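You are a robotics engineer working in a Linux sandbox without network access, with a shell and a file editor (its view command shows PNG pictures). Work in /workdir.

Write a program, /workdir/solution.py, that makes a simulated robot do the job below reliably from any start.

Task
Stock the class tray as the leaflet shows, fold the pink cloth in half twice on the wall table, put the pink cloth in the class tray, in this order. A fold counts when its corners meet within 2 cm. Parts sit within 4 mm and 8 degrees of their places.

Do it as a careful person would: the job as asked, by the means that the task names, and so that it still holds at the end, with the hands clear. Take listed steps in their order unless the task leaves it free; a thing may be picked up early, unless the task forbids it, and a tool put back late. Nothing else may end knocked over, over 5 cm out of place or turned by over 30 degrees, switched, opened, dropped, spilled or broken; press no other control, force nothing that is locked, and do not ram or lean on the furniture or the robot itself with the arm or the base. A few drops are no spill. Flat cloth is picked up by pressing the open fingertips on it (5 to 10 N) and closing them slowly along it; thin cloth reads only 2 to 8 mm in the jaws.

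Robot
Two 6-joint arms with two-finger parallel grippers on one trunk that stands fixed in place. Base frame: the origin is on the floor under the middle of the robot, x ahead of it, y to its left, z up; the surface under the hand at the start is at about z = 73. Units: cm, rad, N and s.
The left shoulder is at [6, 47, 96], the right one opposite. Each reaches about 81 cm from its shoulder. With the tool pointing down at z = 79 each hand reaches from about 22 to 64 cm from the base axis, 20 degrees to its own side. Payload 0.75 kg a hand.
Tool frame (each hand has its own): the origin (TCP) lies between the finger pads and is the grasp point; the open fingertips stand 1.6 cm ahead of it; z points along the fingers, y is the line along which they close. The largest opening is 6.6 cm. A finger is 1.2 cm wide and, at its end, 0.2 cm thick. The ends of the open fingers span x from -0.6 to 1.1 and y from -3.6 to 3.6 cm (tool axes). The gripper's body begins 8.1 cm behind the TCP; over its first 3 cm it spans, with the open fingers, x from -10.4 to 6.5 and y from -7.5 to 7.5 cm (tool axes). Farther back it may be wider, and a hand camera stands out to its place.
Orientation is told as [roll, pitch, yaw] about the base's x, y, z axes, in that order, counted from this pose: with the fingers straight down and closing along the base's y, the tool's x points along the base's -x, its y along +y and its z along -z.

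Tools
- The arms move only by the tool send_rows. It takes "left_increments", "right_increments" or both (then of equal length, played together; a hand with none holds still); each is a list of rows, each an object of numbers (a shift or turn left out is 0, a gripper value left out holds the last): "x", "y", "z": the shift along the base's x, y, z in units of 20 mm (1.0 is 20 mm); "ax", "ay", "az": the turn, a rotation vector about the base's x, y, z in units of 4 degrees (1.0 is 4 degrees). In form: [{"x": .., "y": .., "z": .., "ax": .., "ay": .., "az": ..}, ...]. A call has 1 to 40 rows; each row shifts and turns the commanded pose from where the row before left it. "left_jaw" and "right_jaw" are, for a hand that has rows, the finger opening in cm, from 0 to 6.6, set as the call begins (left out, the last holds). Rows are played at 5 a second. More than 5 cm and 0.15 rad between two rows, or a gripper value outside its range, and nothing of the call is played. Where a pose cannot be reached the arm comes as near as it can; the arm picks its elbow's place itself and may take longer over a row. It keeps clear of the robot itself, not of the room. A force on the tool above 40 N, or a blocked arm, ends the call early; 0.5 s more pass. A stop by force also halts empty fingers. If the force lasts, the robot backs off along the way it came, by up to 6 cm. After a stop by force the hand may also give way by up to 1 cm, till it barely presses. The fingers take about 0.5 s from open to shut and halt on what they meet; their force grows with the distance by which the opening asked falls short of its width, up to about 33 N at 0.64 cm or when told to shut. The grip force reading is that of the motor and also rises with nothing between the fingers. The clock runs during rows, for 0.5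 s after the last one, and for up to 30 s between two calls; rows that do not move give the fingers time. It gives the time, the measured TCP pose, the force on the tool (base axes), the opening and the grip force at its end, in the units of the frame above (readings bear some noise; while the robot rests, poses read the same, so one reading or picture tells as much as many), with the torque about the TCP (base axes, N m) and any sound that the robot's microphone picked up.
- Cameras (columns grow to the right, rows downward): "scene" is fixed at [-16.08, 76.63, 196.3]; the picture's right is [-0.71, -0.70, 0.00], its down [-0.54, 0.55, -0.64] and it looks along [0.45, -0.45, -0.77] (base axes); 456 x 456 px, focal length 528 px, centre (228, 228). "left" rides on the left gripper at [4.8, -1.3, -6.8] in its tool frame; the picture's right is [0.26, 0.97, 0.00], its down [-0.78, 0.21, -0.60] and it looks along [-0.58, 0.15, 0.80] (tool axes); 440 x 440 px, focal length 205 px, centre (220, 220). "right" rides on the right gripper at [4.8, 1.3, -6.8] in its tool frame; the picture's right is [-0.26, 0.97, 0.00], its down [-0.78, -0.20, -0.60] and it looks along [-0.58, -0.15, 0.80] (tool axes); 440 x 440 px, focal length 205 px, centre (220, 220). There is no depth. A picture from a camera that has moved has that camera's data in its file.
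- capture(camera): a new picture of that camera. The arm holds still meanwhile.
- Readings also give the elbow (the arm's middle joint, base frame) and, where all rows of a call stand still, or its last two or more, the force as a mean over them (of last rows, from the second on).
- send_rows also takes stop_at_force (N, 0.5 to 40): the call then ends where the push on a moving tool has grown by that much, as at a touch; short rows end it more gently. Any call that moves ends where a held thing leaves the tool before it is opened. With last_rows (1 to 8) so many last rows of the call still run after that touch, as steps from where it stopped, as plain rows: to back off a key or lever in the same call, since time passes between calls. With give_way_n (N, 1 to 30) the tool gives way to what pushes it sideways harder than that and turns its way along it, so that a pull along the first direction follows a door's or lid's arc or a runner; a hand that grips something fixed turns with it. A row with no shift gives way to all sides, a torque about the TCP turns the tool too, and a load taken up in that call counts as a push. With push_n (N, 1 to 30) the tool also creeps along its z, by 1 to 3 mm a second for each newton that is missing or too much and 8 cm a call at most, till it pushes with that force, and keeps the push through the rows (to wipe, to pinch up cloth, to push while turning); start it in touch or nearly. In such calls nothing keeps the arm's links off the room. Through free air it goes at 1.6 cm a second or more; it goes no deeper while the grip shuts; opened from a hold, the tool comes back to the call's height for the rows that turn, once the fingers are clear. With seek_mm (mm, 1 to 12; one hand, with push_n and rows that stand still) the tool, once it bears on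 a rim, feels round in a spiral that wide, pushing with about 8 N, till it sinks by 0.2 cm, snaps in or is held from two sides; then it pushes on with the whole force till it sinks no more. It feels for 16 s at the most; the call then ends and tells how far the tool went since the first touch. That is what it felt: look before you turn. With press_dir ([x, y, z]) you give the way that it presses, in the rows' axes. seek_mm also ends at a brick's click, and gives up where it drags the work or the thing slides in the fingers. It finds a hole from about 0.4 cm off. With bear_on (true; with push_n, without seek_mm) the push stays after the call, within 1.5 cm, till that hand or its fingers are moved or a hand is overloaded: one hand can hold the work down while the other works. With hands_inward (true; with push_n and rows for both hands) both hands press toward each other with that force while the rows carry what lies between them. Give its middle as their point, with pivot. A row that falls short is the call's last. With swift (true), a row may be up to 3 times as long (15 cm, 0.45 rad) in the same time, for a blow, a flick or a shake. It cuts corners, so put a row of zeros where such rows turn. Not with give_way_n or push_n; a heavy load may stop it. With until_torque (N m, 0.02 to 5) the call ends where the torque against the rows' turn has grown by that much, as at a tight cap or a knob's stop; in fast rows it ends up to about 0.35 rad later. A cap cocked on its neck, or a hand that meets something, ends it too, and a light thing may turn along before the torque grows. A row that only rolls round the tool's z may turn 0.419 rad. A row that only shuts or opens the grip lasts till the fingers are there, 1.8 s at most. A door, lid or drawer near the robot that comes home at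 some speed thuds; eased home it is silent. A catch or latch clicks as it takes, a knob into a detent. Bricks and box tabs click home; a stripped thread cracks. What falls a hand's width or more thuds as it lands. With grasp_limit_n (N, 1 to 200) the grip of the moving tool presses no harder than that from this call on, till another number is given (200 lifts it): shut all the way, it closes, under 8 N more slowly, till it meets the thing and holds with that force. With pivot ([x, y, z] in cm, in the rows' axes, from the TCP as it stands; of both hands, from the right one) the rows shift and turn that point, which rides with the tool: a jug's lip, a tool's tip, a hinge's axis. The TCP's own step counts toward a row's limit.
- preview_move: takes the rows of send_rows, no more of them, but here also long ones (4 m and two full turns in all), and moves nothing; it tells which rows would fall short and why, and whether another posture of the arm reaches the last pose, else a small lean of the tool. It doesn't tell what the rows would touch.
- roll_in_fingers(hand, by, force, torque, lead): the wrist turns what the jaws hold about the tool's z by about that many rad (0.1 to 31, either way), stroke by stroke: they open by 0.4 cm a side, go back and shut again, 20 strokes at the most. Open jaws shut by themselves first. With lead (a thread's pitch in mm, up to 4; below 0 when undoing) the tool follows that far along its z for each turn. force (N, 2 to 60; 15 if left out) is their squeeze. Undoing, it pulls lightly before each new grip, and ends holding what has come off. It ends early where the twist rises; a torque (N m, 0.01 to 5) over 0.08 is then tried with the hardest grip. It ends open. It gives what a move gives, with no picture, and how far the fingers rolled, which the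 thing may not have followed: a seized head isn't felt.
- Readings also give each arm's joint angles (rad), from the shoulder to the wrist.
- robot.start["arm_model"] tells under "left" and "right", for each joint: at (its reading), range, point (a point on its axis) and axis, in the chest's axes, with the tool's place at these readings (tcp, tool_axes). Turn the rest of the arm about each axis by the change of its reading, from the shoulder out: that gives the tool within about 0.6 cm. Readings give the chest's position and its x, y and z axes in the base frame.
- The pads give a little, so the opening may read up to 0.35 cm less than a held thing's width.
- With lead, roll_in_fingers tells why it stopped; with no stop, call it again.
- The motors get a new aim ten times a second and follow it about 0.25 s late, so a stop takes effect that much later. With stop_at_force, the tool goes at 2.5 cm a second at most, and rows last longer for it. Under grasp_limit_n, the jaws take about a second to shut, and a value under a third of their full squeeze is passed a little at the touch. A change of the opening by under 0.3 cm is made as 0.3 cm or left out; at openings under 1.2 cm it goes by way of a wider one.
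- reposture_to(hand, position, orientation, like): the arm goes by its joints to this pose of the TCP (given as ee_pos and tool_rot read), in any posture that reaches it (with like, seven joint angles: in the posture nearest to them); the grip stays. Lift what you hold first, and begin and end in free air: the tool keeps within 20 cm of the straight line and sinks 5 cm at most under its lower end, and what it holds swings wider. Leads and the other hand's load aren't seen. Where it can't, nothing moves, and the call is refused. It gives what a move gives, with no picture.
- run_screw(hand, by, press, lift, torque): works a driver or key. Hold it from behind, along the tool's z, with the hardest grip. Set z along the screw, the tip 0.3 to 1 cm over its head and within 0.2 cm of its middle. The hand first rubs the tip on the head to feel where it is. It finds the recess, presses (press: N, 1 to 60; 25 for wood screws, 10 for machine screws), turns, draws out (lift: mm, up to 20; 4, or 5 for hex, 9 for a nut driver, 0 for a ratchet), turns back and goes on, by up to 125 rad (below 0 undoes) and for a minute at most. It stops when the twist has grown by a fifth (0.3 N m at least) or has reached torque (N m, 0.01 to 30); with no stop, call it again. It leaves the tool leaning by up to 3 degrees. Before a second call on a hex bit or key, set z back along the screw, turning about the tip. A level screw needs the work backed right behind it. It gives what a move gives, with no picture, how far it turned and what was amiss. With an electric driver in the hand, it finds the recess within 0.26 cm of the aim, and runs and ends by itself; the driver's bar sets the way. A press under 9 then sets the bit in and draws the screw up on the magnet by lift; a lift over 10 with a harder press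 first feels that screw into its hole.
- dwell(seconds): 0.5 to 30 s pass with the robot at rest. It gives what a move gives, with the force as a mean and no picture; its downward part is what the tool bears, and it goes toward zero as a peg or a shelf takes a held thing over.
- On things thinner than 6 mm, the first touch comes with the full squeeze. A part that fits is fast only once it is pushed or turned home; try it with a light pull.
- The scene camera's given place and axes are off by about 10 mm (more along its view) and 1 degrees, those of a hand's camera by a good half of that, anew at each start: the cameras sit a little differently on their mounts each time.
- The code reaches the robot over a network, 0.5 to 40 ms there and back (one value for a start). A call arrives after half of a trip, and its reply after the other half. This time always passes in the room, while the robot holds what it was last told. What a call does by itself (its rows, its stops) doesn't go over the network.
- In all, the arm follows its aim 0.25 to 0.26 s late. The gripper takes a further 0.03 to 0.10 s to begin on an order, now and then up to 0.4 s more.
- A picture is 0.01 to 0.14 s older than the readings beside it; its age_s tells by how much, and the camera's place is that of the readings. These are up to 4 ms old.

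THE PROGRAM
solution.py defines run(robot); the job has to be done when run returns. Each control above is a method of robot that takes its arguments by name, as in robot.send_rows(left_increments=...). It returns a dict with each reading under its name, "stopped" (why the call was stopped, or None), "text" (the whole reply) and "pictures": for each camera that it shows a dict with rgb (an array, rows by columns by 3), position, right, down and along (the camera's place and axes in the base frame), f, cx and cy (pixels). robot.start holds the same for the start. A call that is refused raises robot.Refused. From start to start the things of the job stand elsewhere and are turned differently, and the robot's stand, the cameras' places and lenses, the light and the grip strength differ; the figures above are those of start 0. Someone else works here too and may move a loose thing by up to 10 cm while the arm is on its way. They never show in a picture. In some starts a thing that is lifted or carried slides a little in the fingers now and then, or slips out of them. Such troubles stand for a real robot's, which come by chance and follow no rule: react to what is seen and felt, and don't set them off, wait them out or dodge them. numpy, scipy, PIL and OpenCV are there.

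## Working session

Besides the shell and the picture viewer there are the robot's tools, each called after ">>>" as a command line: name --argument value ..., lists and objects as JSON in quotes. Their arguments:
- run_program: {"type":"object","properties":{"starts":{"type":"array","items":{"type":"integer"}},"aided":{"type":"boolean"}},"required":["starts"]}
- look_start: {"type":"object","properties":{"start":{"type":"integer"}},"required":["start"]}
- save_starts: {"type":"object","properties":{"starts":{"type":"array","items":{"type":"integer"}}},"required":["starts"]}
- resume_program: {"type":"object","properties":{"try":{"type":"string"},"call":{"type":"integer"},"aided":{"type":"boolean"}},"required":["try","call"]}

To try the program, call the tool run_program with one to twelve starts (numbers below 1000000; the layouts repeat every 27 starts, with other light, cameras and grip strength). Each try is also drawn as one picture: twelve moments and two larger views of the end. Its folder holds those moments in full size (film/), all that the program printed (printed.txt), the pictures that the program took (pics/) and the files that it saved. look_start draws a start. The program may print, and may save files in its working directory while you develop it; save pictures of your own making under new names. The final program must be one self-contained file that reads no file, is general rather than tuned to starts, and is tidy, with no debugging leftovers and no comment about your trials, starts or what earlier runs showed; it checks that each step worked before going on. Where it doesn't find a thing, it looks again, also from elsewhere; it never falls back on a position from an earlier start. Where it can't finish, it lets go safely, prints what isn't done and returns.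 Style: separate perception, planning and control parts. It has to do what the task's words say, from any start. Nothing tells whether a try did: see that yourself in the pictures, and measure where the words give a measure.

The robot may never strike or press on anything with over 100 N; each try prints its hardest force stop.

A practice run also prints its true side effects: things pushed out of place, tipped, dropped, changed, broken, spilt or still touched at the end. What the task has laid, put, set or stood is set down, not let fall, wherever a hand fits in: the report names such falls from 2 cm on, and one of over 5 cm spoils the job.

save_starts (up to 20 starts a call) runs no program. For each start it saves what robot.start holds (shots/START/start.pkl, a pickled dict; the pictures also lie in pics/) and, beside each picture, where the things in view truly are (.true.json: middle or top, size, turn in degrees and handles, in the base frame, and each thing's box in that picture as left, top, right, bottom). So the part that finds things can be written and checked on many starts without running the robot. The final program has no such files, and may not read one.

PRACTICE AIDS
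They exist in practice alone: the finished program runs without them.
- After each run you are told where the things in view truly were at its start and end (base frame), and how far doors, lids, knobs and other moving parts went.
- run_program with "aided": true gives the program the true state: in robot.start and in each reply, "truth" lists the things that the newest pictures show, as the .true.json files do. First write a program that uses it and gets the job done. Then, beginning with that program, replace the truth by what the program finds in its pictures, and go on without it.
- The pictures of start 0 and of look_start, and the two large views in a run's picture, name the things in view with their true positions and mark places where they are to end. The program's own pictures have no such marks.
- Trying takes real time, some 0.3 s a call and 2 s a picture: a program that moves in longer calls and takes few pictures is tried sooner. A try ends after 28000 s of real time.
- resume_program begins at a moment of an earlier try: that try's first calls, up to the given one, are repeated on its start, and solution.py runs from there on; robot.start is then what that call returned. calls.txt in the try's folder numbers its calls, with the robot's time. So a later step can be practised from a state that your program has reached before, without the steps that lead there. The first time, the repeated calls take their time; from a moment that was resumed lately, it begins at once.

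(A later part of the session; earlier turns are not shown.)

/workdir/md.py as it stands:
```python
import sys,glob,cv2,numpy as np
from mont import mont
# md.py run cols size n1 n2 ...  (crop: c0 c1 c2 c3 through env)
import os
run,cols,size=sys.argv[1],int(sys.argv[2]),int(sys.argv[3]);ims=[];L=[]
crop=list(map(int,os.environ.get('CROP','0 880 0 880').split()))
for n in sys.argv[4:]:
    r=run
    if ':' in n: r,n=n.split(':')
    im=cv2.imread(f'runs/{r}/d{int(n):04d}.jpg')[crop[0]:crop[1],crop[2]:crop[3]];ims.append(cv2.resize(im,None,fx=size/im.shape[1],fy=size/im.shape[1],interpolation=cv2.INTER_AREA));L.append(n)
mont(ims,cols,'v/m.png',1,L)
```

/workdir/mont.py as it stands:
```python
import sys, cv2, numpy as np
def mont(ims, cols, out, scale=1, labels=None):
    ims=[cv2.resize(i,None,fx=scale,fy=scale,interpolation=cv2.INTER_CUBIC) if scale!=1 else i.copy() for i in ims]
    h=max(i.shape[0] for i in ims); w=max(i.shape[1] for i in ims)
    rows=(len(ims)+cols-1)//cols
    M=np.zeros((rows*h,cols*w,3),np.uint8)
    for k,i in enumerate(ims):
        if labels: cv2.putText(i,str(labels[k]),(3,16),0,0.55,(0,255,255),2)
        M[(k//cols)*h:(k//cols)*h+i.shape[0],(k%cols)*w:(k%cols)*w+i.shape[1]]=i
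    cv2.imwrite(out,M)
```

```bash
cd /workdir && python md.py x 4 440 104_start510:176 104_start510:182 104_start510:197 104_start510:204 104_start510:211 104_start510:214 104_start510:216 104_start510:222; grep -a -A3 "^P.*spine\|^P.* under" runs/103_start3010/out.txt runs/103_start3017/out.txt runs/104_start489/out.txt | grep -a "spine"; grep -a "spine" runs/104_*/out.txt runs/103_*/out.txt | cut -c1-170
```

```text
runs/103_start3010/out.txt:P 711 spine 15.1 8.1 -0.0 | 15.5 8.3 0.1 | 15.4 8.0 0.2 | 14.6 8.5 -0.0 spread 1.0 0.24 tip [2.95 0.67 1.72]
runs/103_start3017/out.txt:P 656 spine 16.7 5.5 -0.0 | 16.7 6.0 0.1 | 16.7 5.6 0.3 | 16.1 5.8 -0.0 spread 0.7 0.27 tip [2.81 0.9  1.46]
runs/104_start489/out.txt:P 212 spine 17.5 6.1 -0.0 | 16.3 6.6 0.2 | 16.7 6.0 0.3 | 16.9 6.6 -0.0 spread 1.3 0.96 tip [2.93 0.61 1.58]
runs/104_start489/out.txt:P 237 spine 17.4 5.7 -0.0 | 16.2 6.1 0.2 | 16.4 5.6 0.4 | 16.8 6.1 -0.0 spread 1.3 0.77 tip [2.71 0.54 1.19]
runs/104_start489/out.txt:P 262 spine 17.6 5.7 -0.0 | 16.4 6.2 0.2 | 16.6 5.7 0.3 | 17.0 6.2 -0.0 spread 1.3 0.74 tip [2.83 0.45 1.27]
runs/104_start489/out.txt:P 285 spine 17.5 5.8 -0.0 | 16.4 6.3 0.2 | 16.6 5.8 0.4 | 17.0 6.2 -0.0 spread 1.2 0.24 tip [2.95 0.74 1.41]
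runs/104_start489/out.txt:P 212 spine 17.5 6.1 -0.0 | 16.3 6.6 0.2 | 16.7 6.0 0.3 | 16.9 6.6 -0.0 spread 1.3 0.96 tip [2.93 0.61 1.58]
runs/104_start489/out.txt:P 237 spine 17.4 5.7 -0.0 | 16.2 6.1 0.2 | 16.4 5.6 0.4 | 16.8 6.1 -0.0 spread 1.3 0.77 tip [2.71 0.54 1.19]
runs/104_start489/out.txt:P 262 spine 17.6 5.7 -0.0 | 16.4 6.2 0.2 | 16.6 5.7 0.3 | 17.0 6.2 -0.0 spread 1.3 0.74 tip [2.83 0.45 1.27]
runs/104_start489/out.txt:P 285 spine 17.5 5.8 -0.0 | 16.4 6.3 0.2 | 16.6 5.8 0.4 | 17.0 6.2 -0.0 spread 1.2 0.24 tip [2.95 0.74 1.41]
runs/104_start492/out.txt:P 205 spine 17.4 6.4 -0.0 | 16.7 6.8 0.3 | 17.0 6.1 0.3 | 17.0 6.7 -0.0 spread 0.9 0.43 tip [2.95 0.72 1.79]
runs/104_start494/out.txt:P 196 spine 16.9 6.7 0.1 | 16.9 5.9 0.2 | 16.7 5.6 0.3 | 16.7 6.5 -0.0 spread 1.1 0.26 tip [2.99 0.72 1.48]
runs/104_start497/out.txt:P 195 spine 17.7 6.4 -0.0 | 17.4 5.9 0.1 | 18.0 4.4 0.2 | 16.6 6.3 -0.0 spread 2.4 0.25 tip [3.11 0.79 2.11]
runs/104_start498/out.txt:P 199 spine 17.3 6.3 -0.0 | 17.1 6.4 0.1 | 16.8 6.2 0.3 | 16.5 6.4 -0.0 spread 0.8 0.24 tip [2.97 0.81 1.47]
runs/104_start499/out.txt:P 207 spine 16.7 6.9 -0.0 | 16.2 6.7 0.1 | 16.3 6.2 0.3 | 16.4 7.1 -0.0 spread 1.0 0.26 tip [2.98 0.9  1.92]
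runs/104_start504/out.txt:P 199 spine 17.8 6.8 0.1 | 17.0 6.9 0.2 | 17.2 6.6 0.3 | 16.9 7.0 -0.0 spread 0.9 0.25 tip [2.96 0.89 1.68]
runs/104_start505/out.txt:P 200 spine 16.9 5.9 -0.0 | 16.3 6.1 0.2 | 16.2 5.7 0.3 | 16.2 6.0 -0.0 spread 0.8 0.24 tip [2.96 0.88 1.71]
runs/104_start506/out.txt:P 201 spine 17.2 6.5 -0.0 | 16.4 6.8 0.2 | 16.6 6.2 0.3 | 16.7 6.7 -0.0 spread 0.9 0.38 tip [3.01 0.38 1.3 ]
runs/104_start507/out.txt:P 197 spine 17.2 5.8 -0.0 | 16.7 6.1 0.2 | 17.0 5.1 0.3 | 16.7 6.4 -0.0 spread 1.4 0.36 tip [2.95 0.97 1.53]
runs/104_start510/out.txt:P 211 spine 14.4 10.7 -0.0 | 13.9 11.2 -0.0 | 14.1 10.6 0.2 | 13.4 11.1 -0.0 spread 1.1 0.26 tip [3.05 0.5  1.37]
runs/104_start511/out.txt:P 198 spine 17.3 6.5 -0.0 | 17.2 6.4 0.1 | 17.2 6.1 0.2 | 16.9 6.9 -0.0 spread 0.9 0.26 tip [3.09 0.65 1.7 ]
runs/103_start2039/out.txt:P 675 spine 18.5 7.2 -0.0 | 18.0 7.8 0.1 | 18.3 7.3 0.3 | 17.6 7.2 -0.0 spread 0.9 0.41 tip [2.99 0.69 1.55]
runs/103_start2041/out.txt:P 659 spine 16.3 7.5 -0.0 | 15.4 7.7 0.2 | 15.9 7.2 0.2 | 15.5 7.7 -0.0 spread 0.9 0.33 tip [2.61 1.1  2.03]
runs/103_start3002/out.txt:P 645 spine 19.0 6.9 -0.0 | 18.7 6.4 0.1 | 18.1 5.7 0.3 | 18.8 7.1 -0.0 spread 1.6 0.00 tip [3.02 1.22 2.19]
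runs/103_start3002/out.txt:P 666 spine 19.1 7.3 -0.0 | 18.8 6.8 0.1 | 18.2 6.1 0.3 | 18.9 7.5 -0.0 spread 1.6 0.00 tip [2.82 1.11 1.64]
runs/103_start3002/out.txt:P 687 spine 19.1 7.4 -0.0 | 18.8 6.9 0.1 | 18.2 6.2 0.3 | 19.0 7.5 -0.0 spread 1.6 0.00 tip [2.69 1.42 1.72]
runs/103_start3002/out.txt:P 708 spine 17.4 6.8 -0.0 | 17.1 6.3 0.1 | 16.5 5.6 0.3 | 17.2 6.9 -0.0 spread 1.5 0.36 tip [2.62 1.64 1.86]
runs/103_start3003/out.txt:P 695 spine 16.5 5.7 -0.0 | 17.3 5.8 -0.0 | 17.2 5.5 0.1 | 15.9 6.2 -0.0 spread 1.5 0.24 tip [2.92 0.93 1.75]
runs/103_start3007/out.txt:P 665 spine 16.5 6.2 -0.0 | 16.6 6.2 0.1 | 16.4 6.1 0.2 | 16.1 6.8 -0.0 spread 0.8 0.25 tip [2.89 0.92 1.79]
runs/103_start3010/out.txt:P 711 spine 15.1 8.1 -0.0 | 15.5 8.3 0.1 | 15.4 8.0 0.2 | 14.6 8.5 -0.0 spread 1.0 0.24 tip [2.95 0.67 1.72]
runs/103_start3011/out.txt:P 685 spine 17.0 7.3 -0.0 | 16.7 7.7 0.1 | 16.7 7.4 0.4 | 16.1 7.3 -0.0 spread 0.9 0.26 tip [2.95 0.87 1.53]
runs/103_start3013/out.txt:P 685 spine 16.3 8.6 0.1 | 17.5 7.0 0.1 | 17.2 6.6 0.5 | 15.7 8.4 -0.0 spread 2.4 0.27 tip [2.97 0.78 1.78]
runs/103_start3017/out.txt:P 656 spine 16.7 5.5 -0.0 | 16.7 6.0 0.1 | 16.7 5.6 0.3 | 16.1 5.8 -0.0 spread 0.7 0.27 tip [2.81 0.9  1.46]
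runs/103_start3019/out.txt:P 669 spine 17.6 5.8 -0.0 | 16.9 6.5 -0.0 | 17.1 6.0 0.3 | 16.9 6.1 -0.0 spread 1.0 0.24 tip [2.86 0.56 1.23]
```

View /workdir/v/m.png

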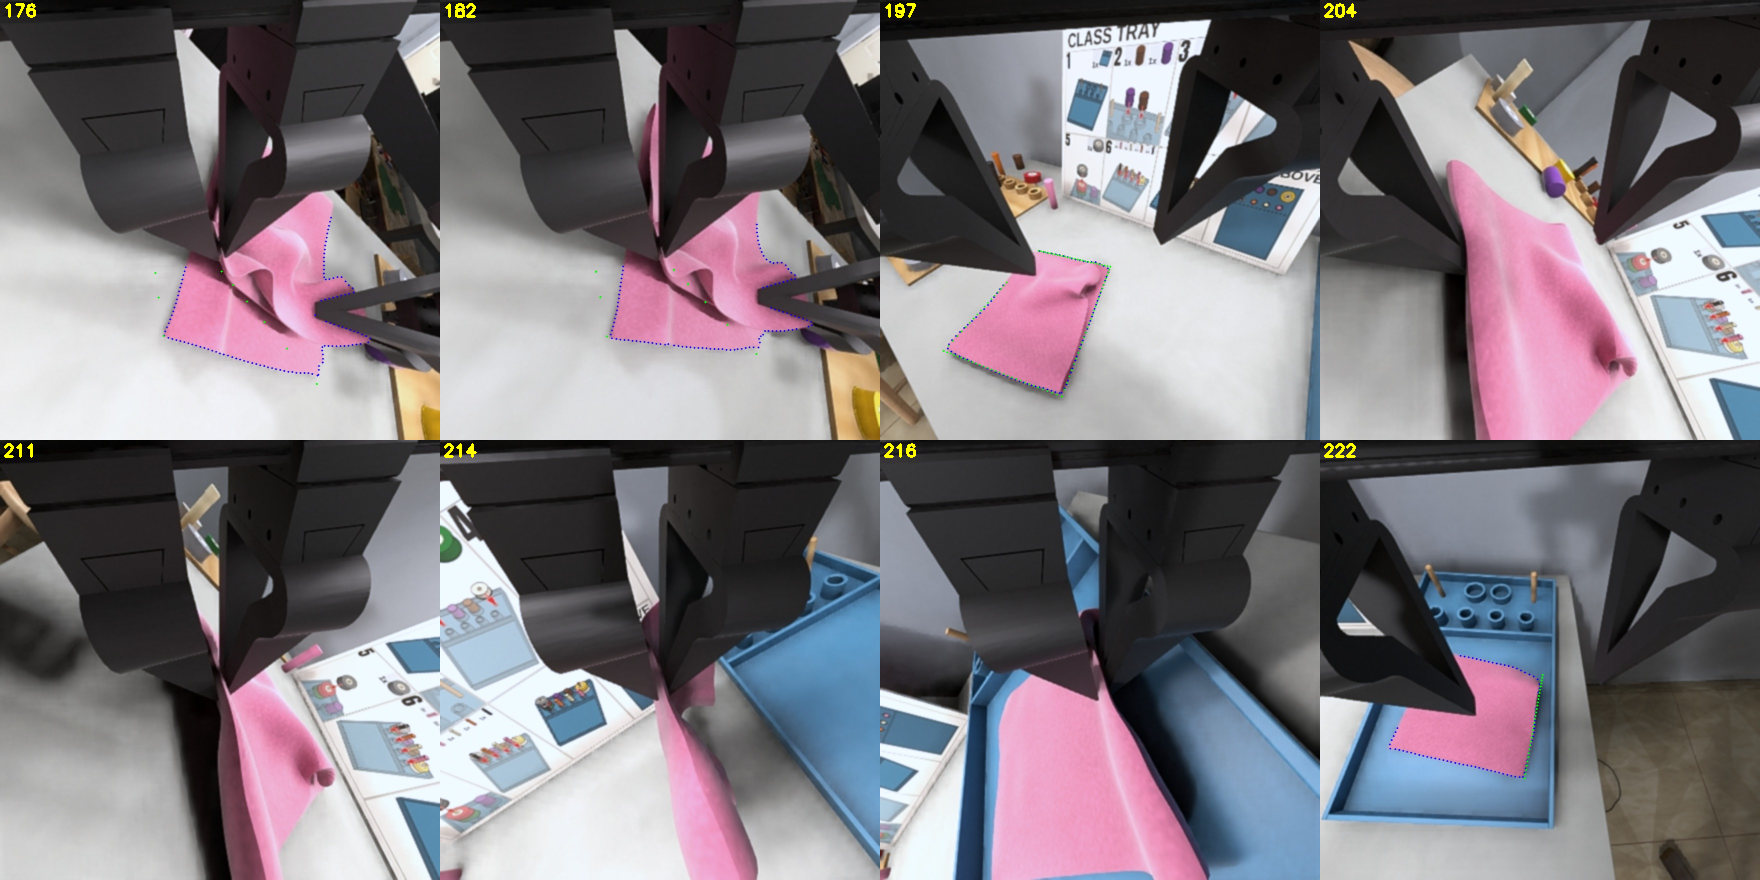

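```bash
cd /workdir && cat > t95.py <<'EOF'
import glob,re,sys,numpy as np
num=r'-?\d+\.?\d*(?:e-?\d+)?|nan'
rows=[]
for d in sorted(glob.glob('runs/09[3-9]_*')+glob.glob('runs/10[0-9]_*')):
    try: L=open(d+'/out.txt',errors='ignore').read().split('\n')
    except: continue
    pk=az=None;sp=None;st=[]
    for l in L:
        if ' packet [' in l and not st: pk=np.array(list(map(float,re.findall(num,l.split('[')[1].split(']')[0])))).reshape(-1,2)
        if l.startswith('  clear'): az=float(l.split()[1])
        if l.startswith('P') and ' spine ' in l: sp=np.array(list(map(float,re.findall(num,l.split(' spine ')[1].split('spread')[0])))).reshape(4,3); w=float(l.split('spread')[1].split()[1])
        if l.startswith('P') and ' stow ' in l: st.append(np.array(list(map(float,re.findall(num,l.split(' stow ')[1].split('spread')[0])))).reshape(4,3))
    if len(st)<2 or pk is None: continue
    e=pk[3]-pk[0]; n=np.degrees(np.arctan2(e[1],e[0]))-90
    s=lambda c:np.linalg.norm(c[:,None]-c[None],axis=2).max()
    print(d[5:].replace('start',''),'norm %5.1f az %4.1f rel %5.1f'%(n,az,az-n),'w %.2f'%w,'table %.1f hang %.1f tray %.1f'%(s(sp),s(st[0]),s(st[-1])),'H2-A0 table',(sp[2]-sp[0])[:2].round(1),'hang',(st[0][2]-st[0][0]).round(1),'tray',(st[-1][2]-st[-1][0])[:2].round(1), 'A0 %.1f %.1f'%tuple(sp[0,:2]))
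EOF
python t95.py | sort -k7 -n | cut -c1-190
```

```text
104_510 norm  19.2 az 12.0 rel  -7.2 w 0.26 table 1.1 hang 4.2 tray 4.8 H2-A0 table [-0.3 -0.1] hang [-3.3 -2.6 -0.1] tray [-4.6  0.6] A0 14.4 10.7
097_459 norm   9.0 az 12.0 rel   3.0 w 0.25 table 1.2 hang 1.7 tray 0.9 H2-A0 table [0.2 0.1] hang [ 0.2 -1.7  0.3] tray [ 0.6 -0.7] A0 15.9 7.3
103_3010 norm   8.5 az 12.0 rel   3.5 w 0.24 table 1.0 hang 1.7 tray 5.6 H2-A0 table [ 0.3 -0.1] hang [-1.  -1.2  0.4] tray [-5.3  0. ] A0 15.1 8.1
097_461 norm   5.7 az 12.0 rel   6.3 w 0.24 table 0.6 hang 3.4 tray 0.9 H2-A0 table [ 0.  -0.4] hang [-1.4 -1.   0.4] tray [ 0.  -0.9] A0 15.9 7.0
104_499 norm   2.8 az 12.0 rel   9.2 w 0.26 table 1.0 hang 1.1 tray 1.0 H2-A0 table [-0.4 -0.7] hang [-0.3 -0.5  0.9] tray [-0.2 -1. ] A0 16.7 6.9
103_3019 norm   1.4 az 12.0 rel  10.6 w 0.24 table 1.0 hang 1.2 tray 0.9 H2-A0 table [-0.5  0.2] hang [ 0.1 -1.   0.7] tray [ 0.1 -0.9] A0 17.6 5.8
104_492 norm   1.1 az 12.0 rel  10.9 w 0.43 table 0.9 hang 1.0 tray 1.0 H2-A0 table [-0.4 -0.3] hang [-0.3 -0.5  0.5] tray [-0.4 -0.5] A0 17.4 6.4
104_506 norm   0.8 az 12.0 rel  11.2 w 0.38 table 0.9 hang 1.1 tray 1.1 H2-A0 table [-0.6 -0.3] hang [-0.3 -0.4  0.8] tray [ 0.2 -1.1] A0 17.2 6.5
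097_467 norm   0.6 az 12.0 rel  11.4 w 0.27 table 1.0 hang 0.9 tray 0.6 H2-A0 table [-0.2 -0.3] hang [-0.2 -0.7  0.5] tray [-0.2 -0.5] A0 16.5 6.0
104_497 norm   0.6 az 12.0 rel  11.4 w 0.25 table 2.4 hang 1.2 tray 1.3 H2-A0 table [ 0.3 -2. ] hang [-0.8 -0.8  0.4] tray [-0.9 -0.3] A0 17.7 6.4
097_465 norm   0.4 az 12.0 rel  11.6 w 0.24 table 0.9 hang 2.5 tray 1.0 H2-A0 table [-0.3  0.2] hang [ 0.3 -2.4  0.6] tray [ 0.6 -0.8] A0 17.2 5.9
104_511 norm   0.0 az 12.0 rel  12.0 w 0.26 table 0.9 hang 1.7 tray 1.2 H2-A0 table [-0.1 -0.4] hang [ 0.4 -0.1  1. ] tray [ 0.6 -1. ] A0 17.3 6.5
097_463 norm   2.2 az 14.5 rel  12.3 w 0.24 table 1.1 hang 1.2 tray 0.7 H2-A0 table [ 0.2 -0.7] hang [ 0.1 -1.   0.4] tray [-0.2 -0.6] A0 16.2 7.4
103_2041 norm   1.7 az 14.5 rel  12.8 w 0.33 table 0.9 hang 0.7 tray 0.8 H2-A0 table [-0.4 -0.3] hang [-0.1 -0.4  0.6] tray [ 0.  -0.8] A0 16.3 7.5
097_468 norm   1.0 az 14.5 rel  13.5 w 0.25 table 0.6 hang 1.1 tray 1.0 H2-A0 table [ 0.  -0.5] hang [-0.2 -0.8  0.6] tray [-0.4 -0.7] A0 16.7 7.4
103_2039 norm   1.0 az 14.5 rel  13.5 w 0.41 table 0.9 hang 1.3 tray 1.1 H2-A0 table [-0.2  0.1] hang [ 0.4 -0.5  0.8] tray [-0.2 -1.1] A0 18.5 7.2
103_3011 norm   1.0 az 14.5 rel  13.5 w 0.26 table 0.9 hang 1.3 tray 1.1 H2-A0 table [-0.3  0.1] hang [ 0.9 -0.6  0.8] tray [ 0.8 -0.8] A0 17.0 7.3
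103_3003 norm   0.6 az 14.5 rel  13.9 w 0.24 table 1.5 hang 1.1 tray 0.6 H2-A0 table [ 0.7 -0.2] hang [ 0.  -0.6  0.1] tray [ 0.1 -0.2] A0 16.5 5.7
103_3013 norm   0.6 az 14.5 rel  13.9 w 0.27 table 2.4 hang 2.5 tray 1.8 H2-A0 table [ 0.9 -2. ] hang [-1.5 -1.   0.7] tray [-1.2 -0.8] A0 16.3 8.6
104_494 norm   0.4 az 14.5 rel  14.1 w 0.26 table 1.1 hang 1.3 tray 1.0 H2-A0 table [-0.2 -1.1] hang [-0.8 -0.7  0.7] tray [-0.5 -0.8] A0 16.9 6.7
097_464 norm   0.0 az 14.5 rel  14.5 w 0.26 table 0.9 hang 3.6 tray 1.1 H2-A0 table [-0.3  0. ] hang [-1.3 -2.2  0.5] tray [-0.4 -0.8] A0 16.7 6.6
103_3007 norm  -0.4 az 14.5 rel  14.9 w 0.25 table 0.8 hang 1.1 tray 0.6 H2-A0 table [-0.1 -0.1] hang [ 0.3 -0.9  0.6] tray [ 0.1 -0.6] A0 16.5 6.2
104_489 norm  -0.6 az 14.5 rel  15.1 w 0.24 table 1.2 hang 1.8 tray 2.2 H2-A0 table [-0.9  0. ] hang [ 1.2 -0.5  1.2] tray [ 1.4 -1.7] A0 17.5 5.8
104_498 norm  -0.7 az 14.5 rel  15.2 w 0.24 table 0.8 hang 1.2 tray 1.4 H2-A0 table [-0.5 -0.1] hang [-0.7 -0.6  0.7] tray [-1.3 -0.6] A0 17.3 6.3
097_470 norm  -1.5 az 14.5 rel  16.0 w 0.25 table 1.0 hang 0.9 tray 3.7 H2-A0 table [ 0.1 -0.5] hang [-0.3 -0.6  0.3] tray [-3.6 -0.5] A0 16.9 5.9
103_3017 norm  -0.4 az 17.0 rel  17.4 w 0.27 table 0.7 hang 2.3 tray 2.2 H2-A0 table [0.  0.1] hang [-0.4 -1.5  0.6] tray [-2.1 -0.4] A0 16.7 5.5
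097_466 norm  -3.9 az 14.5 rel  18.4 w 0.40 table 2.2 hang 2.2 tray 0.8 H2-A0 table [-0.5 -1.4] hang [ 0.1 -1.5  1.5] tray [-0.4 -0.5] A0 17.0 6.5
097_469 norm  -4.3 az 14.5 rel  18.8 w 0.26 table 0.9 hang 1.1 tray 0.7 H2-A0 table [-0.1 -0.7] hang [-0.4 -0.7  0.5] tray [-0.2 -0.7] A0 17.1 5.4
104_505 norm  -1.9 az 17.0 rel  18.9 w 0.24 table 0.8 hang 1.4 tray 1.0 H2-A0 table [-0.7 -0.2] hang [-0.6 -0.8  0.8] tray [-0.8 -0.5] A0 16.9 5.9
104_507 norm  -5.6 az 17.0 rel  22.6 w 0.36 table 1.4 hang 0.8 tray 0.9 H2-A0 table [-0.2 -0.7] hang [ 0.1 -0.4  0.6] tray [-0.1 -0.8] A0 17.2 5.8
097_462 norm   3.8 az 27.0 rel  23.2 w 0.24 table 1.3 hang 1.5 tray 3.4 H2-A0 table [ 0.6 -0.8] hang [-0.8 -0.3  0. ] tray [-3.  -0.4] A0 15.3 8.3
104_504 norm  -3.8 az 19.5 rel  23.3 w 0.25 table 0.9 hang 1.2 tray 1.0 H2-A0 table [-0.6 -0.2] hang [ 0.  -0.9  0.8] tray [-0.5 -0.9] A0 17.8 6.8
103_3002 norm  -3.2 az 29.5 rel  32.7 w 0.36 table 1.5 hang 1.1 tray 1.6 H2-A0 table [-0.9 -1.2] hang [ 0.4 -0.2  1. ] tray [ 0.8 -1.4] A0 17.4 6.8
```

```bash
cd /workdir && cat t47.py; for d in runs/104_start497 runs/104_start507 runs/103_start3013 runs/097_start466 runs/104_start499; do echo == $d; grep -a -A14 "  grab" $d/out.txt | cut -c1-200 | grep -av "led"; done
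```

```text
import sys,glob,re,numpy as np
np.set_printoptions(precision=1,suppress=True,linewidth=190,sign=' ',floatmode='fixed')
def C(l): return np.array([list(map(float,x.split()[-3:] if i<3 else x.split()[:3])) for i,x in enumerate(l.split('|'))])
sp=lambda c:np.linalg.norm(c[:,None]-c,axis=2).max().round(1)
for f in sorted(sum([glob.glob(f'runs/{r}_start*/out.txt') for r in sys.argv[1:]],[])):
    L=open(f).read().split('\n');g=lambda k:[l for l in L if re.match(r'P \d+ '+k,l) and '|' in l]
    o=[f[5:8]+'_'+f.split('start')[1].split('/')[0].ljust(4),sum('P tent' in l for l in L)]
    if g('f1'):
        l=g('f1')[0];tz=float(l.split('tip')[1].strip(' []').split()[2]);z=-C(l)[:,2]+np.array([tz,-tz,-tz,tz]);o+=['hang',z[[0,3,1,2]]]
    if g('under'):
        a=C(g('under')[0]);o+=['strip',np.array([a[0,1]-a[3,1],a[1,1]-a[2,1]])]
    if g('done'):
        a=C(g('done')[-1])[:,:2];a-=a[3];o+=['x',a[:3,0],'y',a[:3,1],sp(a)]
    s=[l for l in L if l.startswith('stowed') and '|' in l]
    if s:
        b=C(s[-1])[:,1::-1];b-=b[3];o+=['tray',b[:3,0],b[:3,1],sp(b),g('spine')[-1].split('tip')[0].split()[-1]]
    e=[l for l in L if 'Trouble:' in l or 'Error' in l]
    print(*o,*(x[-40:] for x in e))
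== runs/104_start497
  grab [(array([0.16, 0.43, 0.37]), 0.21, 0), (array([0.07, 0.21, 0.07]), 0.21, 0)]
P pinch 3.20 [ 2.  -1.1  1.2 -3.5]
P tent [0.19, 0.21] [ 0.53 -2.2 ]
P 135 f1 0.8 16.3 -12.7 | -1.5 -17.0 -12.6 | -0.1 -17.8 -11.0 | 1.4 14.9 -12.6 spread 34.2 0.19 tip [ 0.27 15.57  0.08]
P 137 f1 17.0 1.1 -12.6 | -16.2 1.7 -11.7 | -17.1 -1.3 -11.0 | 16.1 0.5 -12.8 spread 34.2 0.19 tip [15.36  1.13 -0.24]
P 139 f1 17.3 10.8 -1.5 | -16.1 11.9 -1.7 | -16.9 10.0 -2.1 | 16.1 10.7 -1.5 spread 34.2 0.19 tip [15.54  0.79  0.17]
  147 strip [23.87  0.47 58.4  -0.36 57.98 14.01 23.92 15.2 ] T 58.2 13.6 73.1 | 24.9 14.6 72.7 | 24.4 12.8 71.6 | 57.0 13.4 73.1 spread 33.8
  missing -0.49
  scoop 0
P 152 under 31.5 -1.0 0.1 | -1.7 -0.7 2.3 | -2.5 -2.1 1.0 | 30.3 -1.2 0.1 spread 34.0 5.90 tip [-0.2  -4.34  2.68] miss [ 0.15  0.28 -0.02]
P 157 shut 31.5 -1.0 0.1 | -1.6 -0.8 2.9 | -2.5 -2.0 1.3 | 30.3 -1.2 0.1 spread 34.0 0.21 tip [-0.61 -2.7   0.95]
== runs/104_start507
  grab [(array([ 0.34,  0.38, -0.28]), 0.21, 0), (array([ 0.  ,  0.13, -0.06]), 0.2, 0)]
P pinch 3.20 [ 1.9 -1.5  1.5 -1.6]
P tent [0.2, 0.2] [-0.85 -0.76]
P 132 f1 -1.4 17.2 -12.2 | -0.9 -16.2 -12.4 | 0.9 -16.6 -10.6 | -0.3 16.5 -12.3 spread 33.9 0.20 tip [-0.09 15.63  0.04]
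  LOST AIM right [ 0.57 -1.77 -3.22 -0.51  1.31  0.43] [1.27 0.95 0.75 0.01 0.78 1.23]
P 134 f1 16.7 2.1 -10.8 | -16.9 0.0 -12.5 | -17.1 -0.6 -12.5 | 16.2 1.8 -11.6 spread 34.0 0.21 tip [15.62  1.28  0.1 ]
P 136 f1 16.6 11.6 -1.4 | -17.0 11.9 -1.3 | -17.1 11.5 -1.7 | 16.2 12.1 -1.4 spread 33.7 0.21 tip [15.58  0.64  0.05]
  144 strip [40.25  1.14 59.81  1.   59.55 14.55 40.61 14.64] T 59.1 14.7 73.1 | 25.5 15.0 73.1 | 25.6 14.7 72.8 | 58.8 15.3 73.1 spread 33.6
  missing 7.66
  149 strip [24.26  1.12 58.22  0.32 58.12 13.82 25.19 14.7 ] T 57.7 14.0 73.1 | 24.3 14.9 72.1 | 24.5 14.6 71.6 | 57.3 14.6 73.1 spread 33.4
  missing -0.77
  scoop 0
== runs/103_start3013
  grab [(array([ 0.12,  0.33, -0.09]), 0.19, 0), (array([-0.14, -0.35, -0.24]), 0.21, 0)]
P pinch 3.20 [ 1.6 -1.5  1.4 -1.8]
P tent [0.17, 0.21] [-0.97 -0.47]
P 616 f1 -0.5 17.4 -11.8 | -0.7 -16.0 -12.3 | 0.0 -16.3 -12.1 | 0.3 16.5 -12.5 spread 33.7 0.17 tip [ 0.11 15.6  -0.06]
P 618 f1 16.9 2.3 -10.8 | -16.6 0.7 -11.7 | -16.7 -1.7 -12.2 | 16.1 2.2 -11.7 spread 33.9 0.17 tip [15.35  1.23  0.11]
P 620 f1 17.3 10.8 -0.8 | -16.4 11.9 -0.8 | -16.5 11.4 -1.1 | 16.4 11.0 -0.8 spread 33.8 0.17 tip [15.41  0.68  0.5 ]
  628 strip [29.9  -0.57 64.2   1.   63.89 13.96 30.61 14.32] T 63.8 14.0 73.1 | 30.4 14.5 72.9 | 30.3 14.1 72.5 | 63.1 14.1 73.1 spread 33.5
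  missing 0.20
  633 strip [29.29 -0.67 63.34  0.75 63.55 13.61 30.44 14.44] T 63.3 13.7 73.1 | 30.0 14.5 71.9 | 30.0 14.1 71.6 | 62.6 13.8 73.1 spread 33.3
  missing -0.05
  scoop 0
P 638 under 30.4 -0.3 0.1 | -2.2 -1.0 4.0 | -0.9 -1.4 1.3 | 29.8 -0.2 0.1 spread 32.8 5.96 tip [ 0.16 -4.61  2.64] miss [ 0.07  0.   -0.05]
== runs/097_start466
  grab [(array([0.25, 0.74, 0.26]), 0.18, 0), (array([0.12, 0.14, 0.02]), 0.24, 0)]
P pinch 3.20 [ 1.8 -1.1  1.6 -1.4]
P tent [0.18, 0.22] [-1.59 -0.05]
P 136 f1 -0.2 17.6 -12.6 | -0.0 -16.0 -12.8 | 0.6 -16.1 -12.7 | 0.1 16.7 -12.7 spread 33.7 0.18 tip [ 0.24 15.52  0.13]
P 138 f1 16.7 1.9 -12.2 | -16.9 0.5 -12.0 | -16.9 -1.6 -12.4 | 15.9 1.5 -12.3 spread 33.8 0.16 tip [15.41  0.81 -0.15]
  LOST AIM right [-0.49 -1.99  0.81 -3.23  0.45  4.14] [ 1.08  0.73  1.8   1.57  0.29 -0.55]
P 140 f1 16.9 11.9 -0.7 | -16.8 11.6 -0.8 | -16.9 11.3 -1.2 | 16.2 11.6 -0.7 spread 33.8 0.16 tip [15.62  0.82  0.61]
  148 strip [25.57  0.66 59.72  0.83 59.37 15.38 25.49 14.64] T 58.8 15.7 73.1 | 25.4 14.9 72.9 | 25.3 14.6 72.5 | 58.1 15.3 73.1 spread 33.5
  missing 0.22
  153 strip [25.38 -0.23 58.99  0.78 58.6  14.85 25.63 14.39] T 57.9 15.2 73.1 | 24.8 14.1 71.6 | 25.5 14.1 70.9 | 57.2 14.8 73.1 spread 33.2
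  missing -0.10
  scoop 0
== runs/104_start499
  grab [(array([ 0.23, -0.02, -0.18]), 0.19, 0), (array([ 0.06, -0.23,  0.03]), 0.2, 0)]
P pinch 3.20 [ 1.4 -1.5  1.5 -1.6]
P tent [0.19, 0.19] [ 0.41 -0.4 ]
P 142 f1 0.1 17.0 -12.2 | -0.2 -16.4 -12.4 | 0.5 -16.0 -12.2 | 0.7 16.6 -12.5 spread 33.4 0.19 tip [-0.13 15.74 -0.15]
  LOST AIM right [ 0.74  1.39 -4.61 -0.96  1.81  1.63] [1.25 0.95 0.73 0.05 0.83 1.24]
P 144 f1 17.1 0.4 -11.4 | -16.6 0.7 -11.9 | -16.1 -1.7 -12.2 | 16.9 0.3 -11.7 spread 33.7 0.18 tip [15.55  1.31 -0.17]
P 146 f1 16.9 11.8 -1.3 | -16.7 11.6 -1.4 | -16.5 11.1 -1.4 | 16.7 12.0 -1.3 spread 33.6 0.18 tip [15.59  0.74 -0.  ]
  154 strip [25.34  1.05 59.25  1.22 59.03 14.79 25.59 14.74] T 58.9 14.8 73.1 | 25.4 14.7 72.9 | 25.7 14.3 72.7 | 58.7 15.0 73.1 spread 33.5
  missing 0.38
  159 strip [24.76  1.09 58.65  0.93 58.55 14.5  25.32 14.73] T 58.5 14.5 73.1 | 25.0 14.7 72.5 | 25.3 14.2 72.3 | 58.3 14.6 73.1 spread 33.5
  missing -0.00
  scoop 0
```

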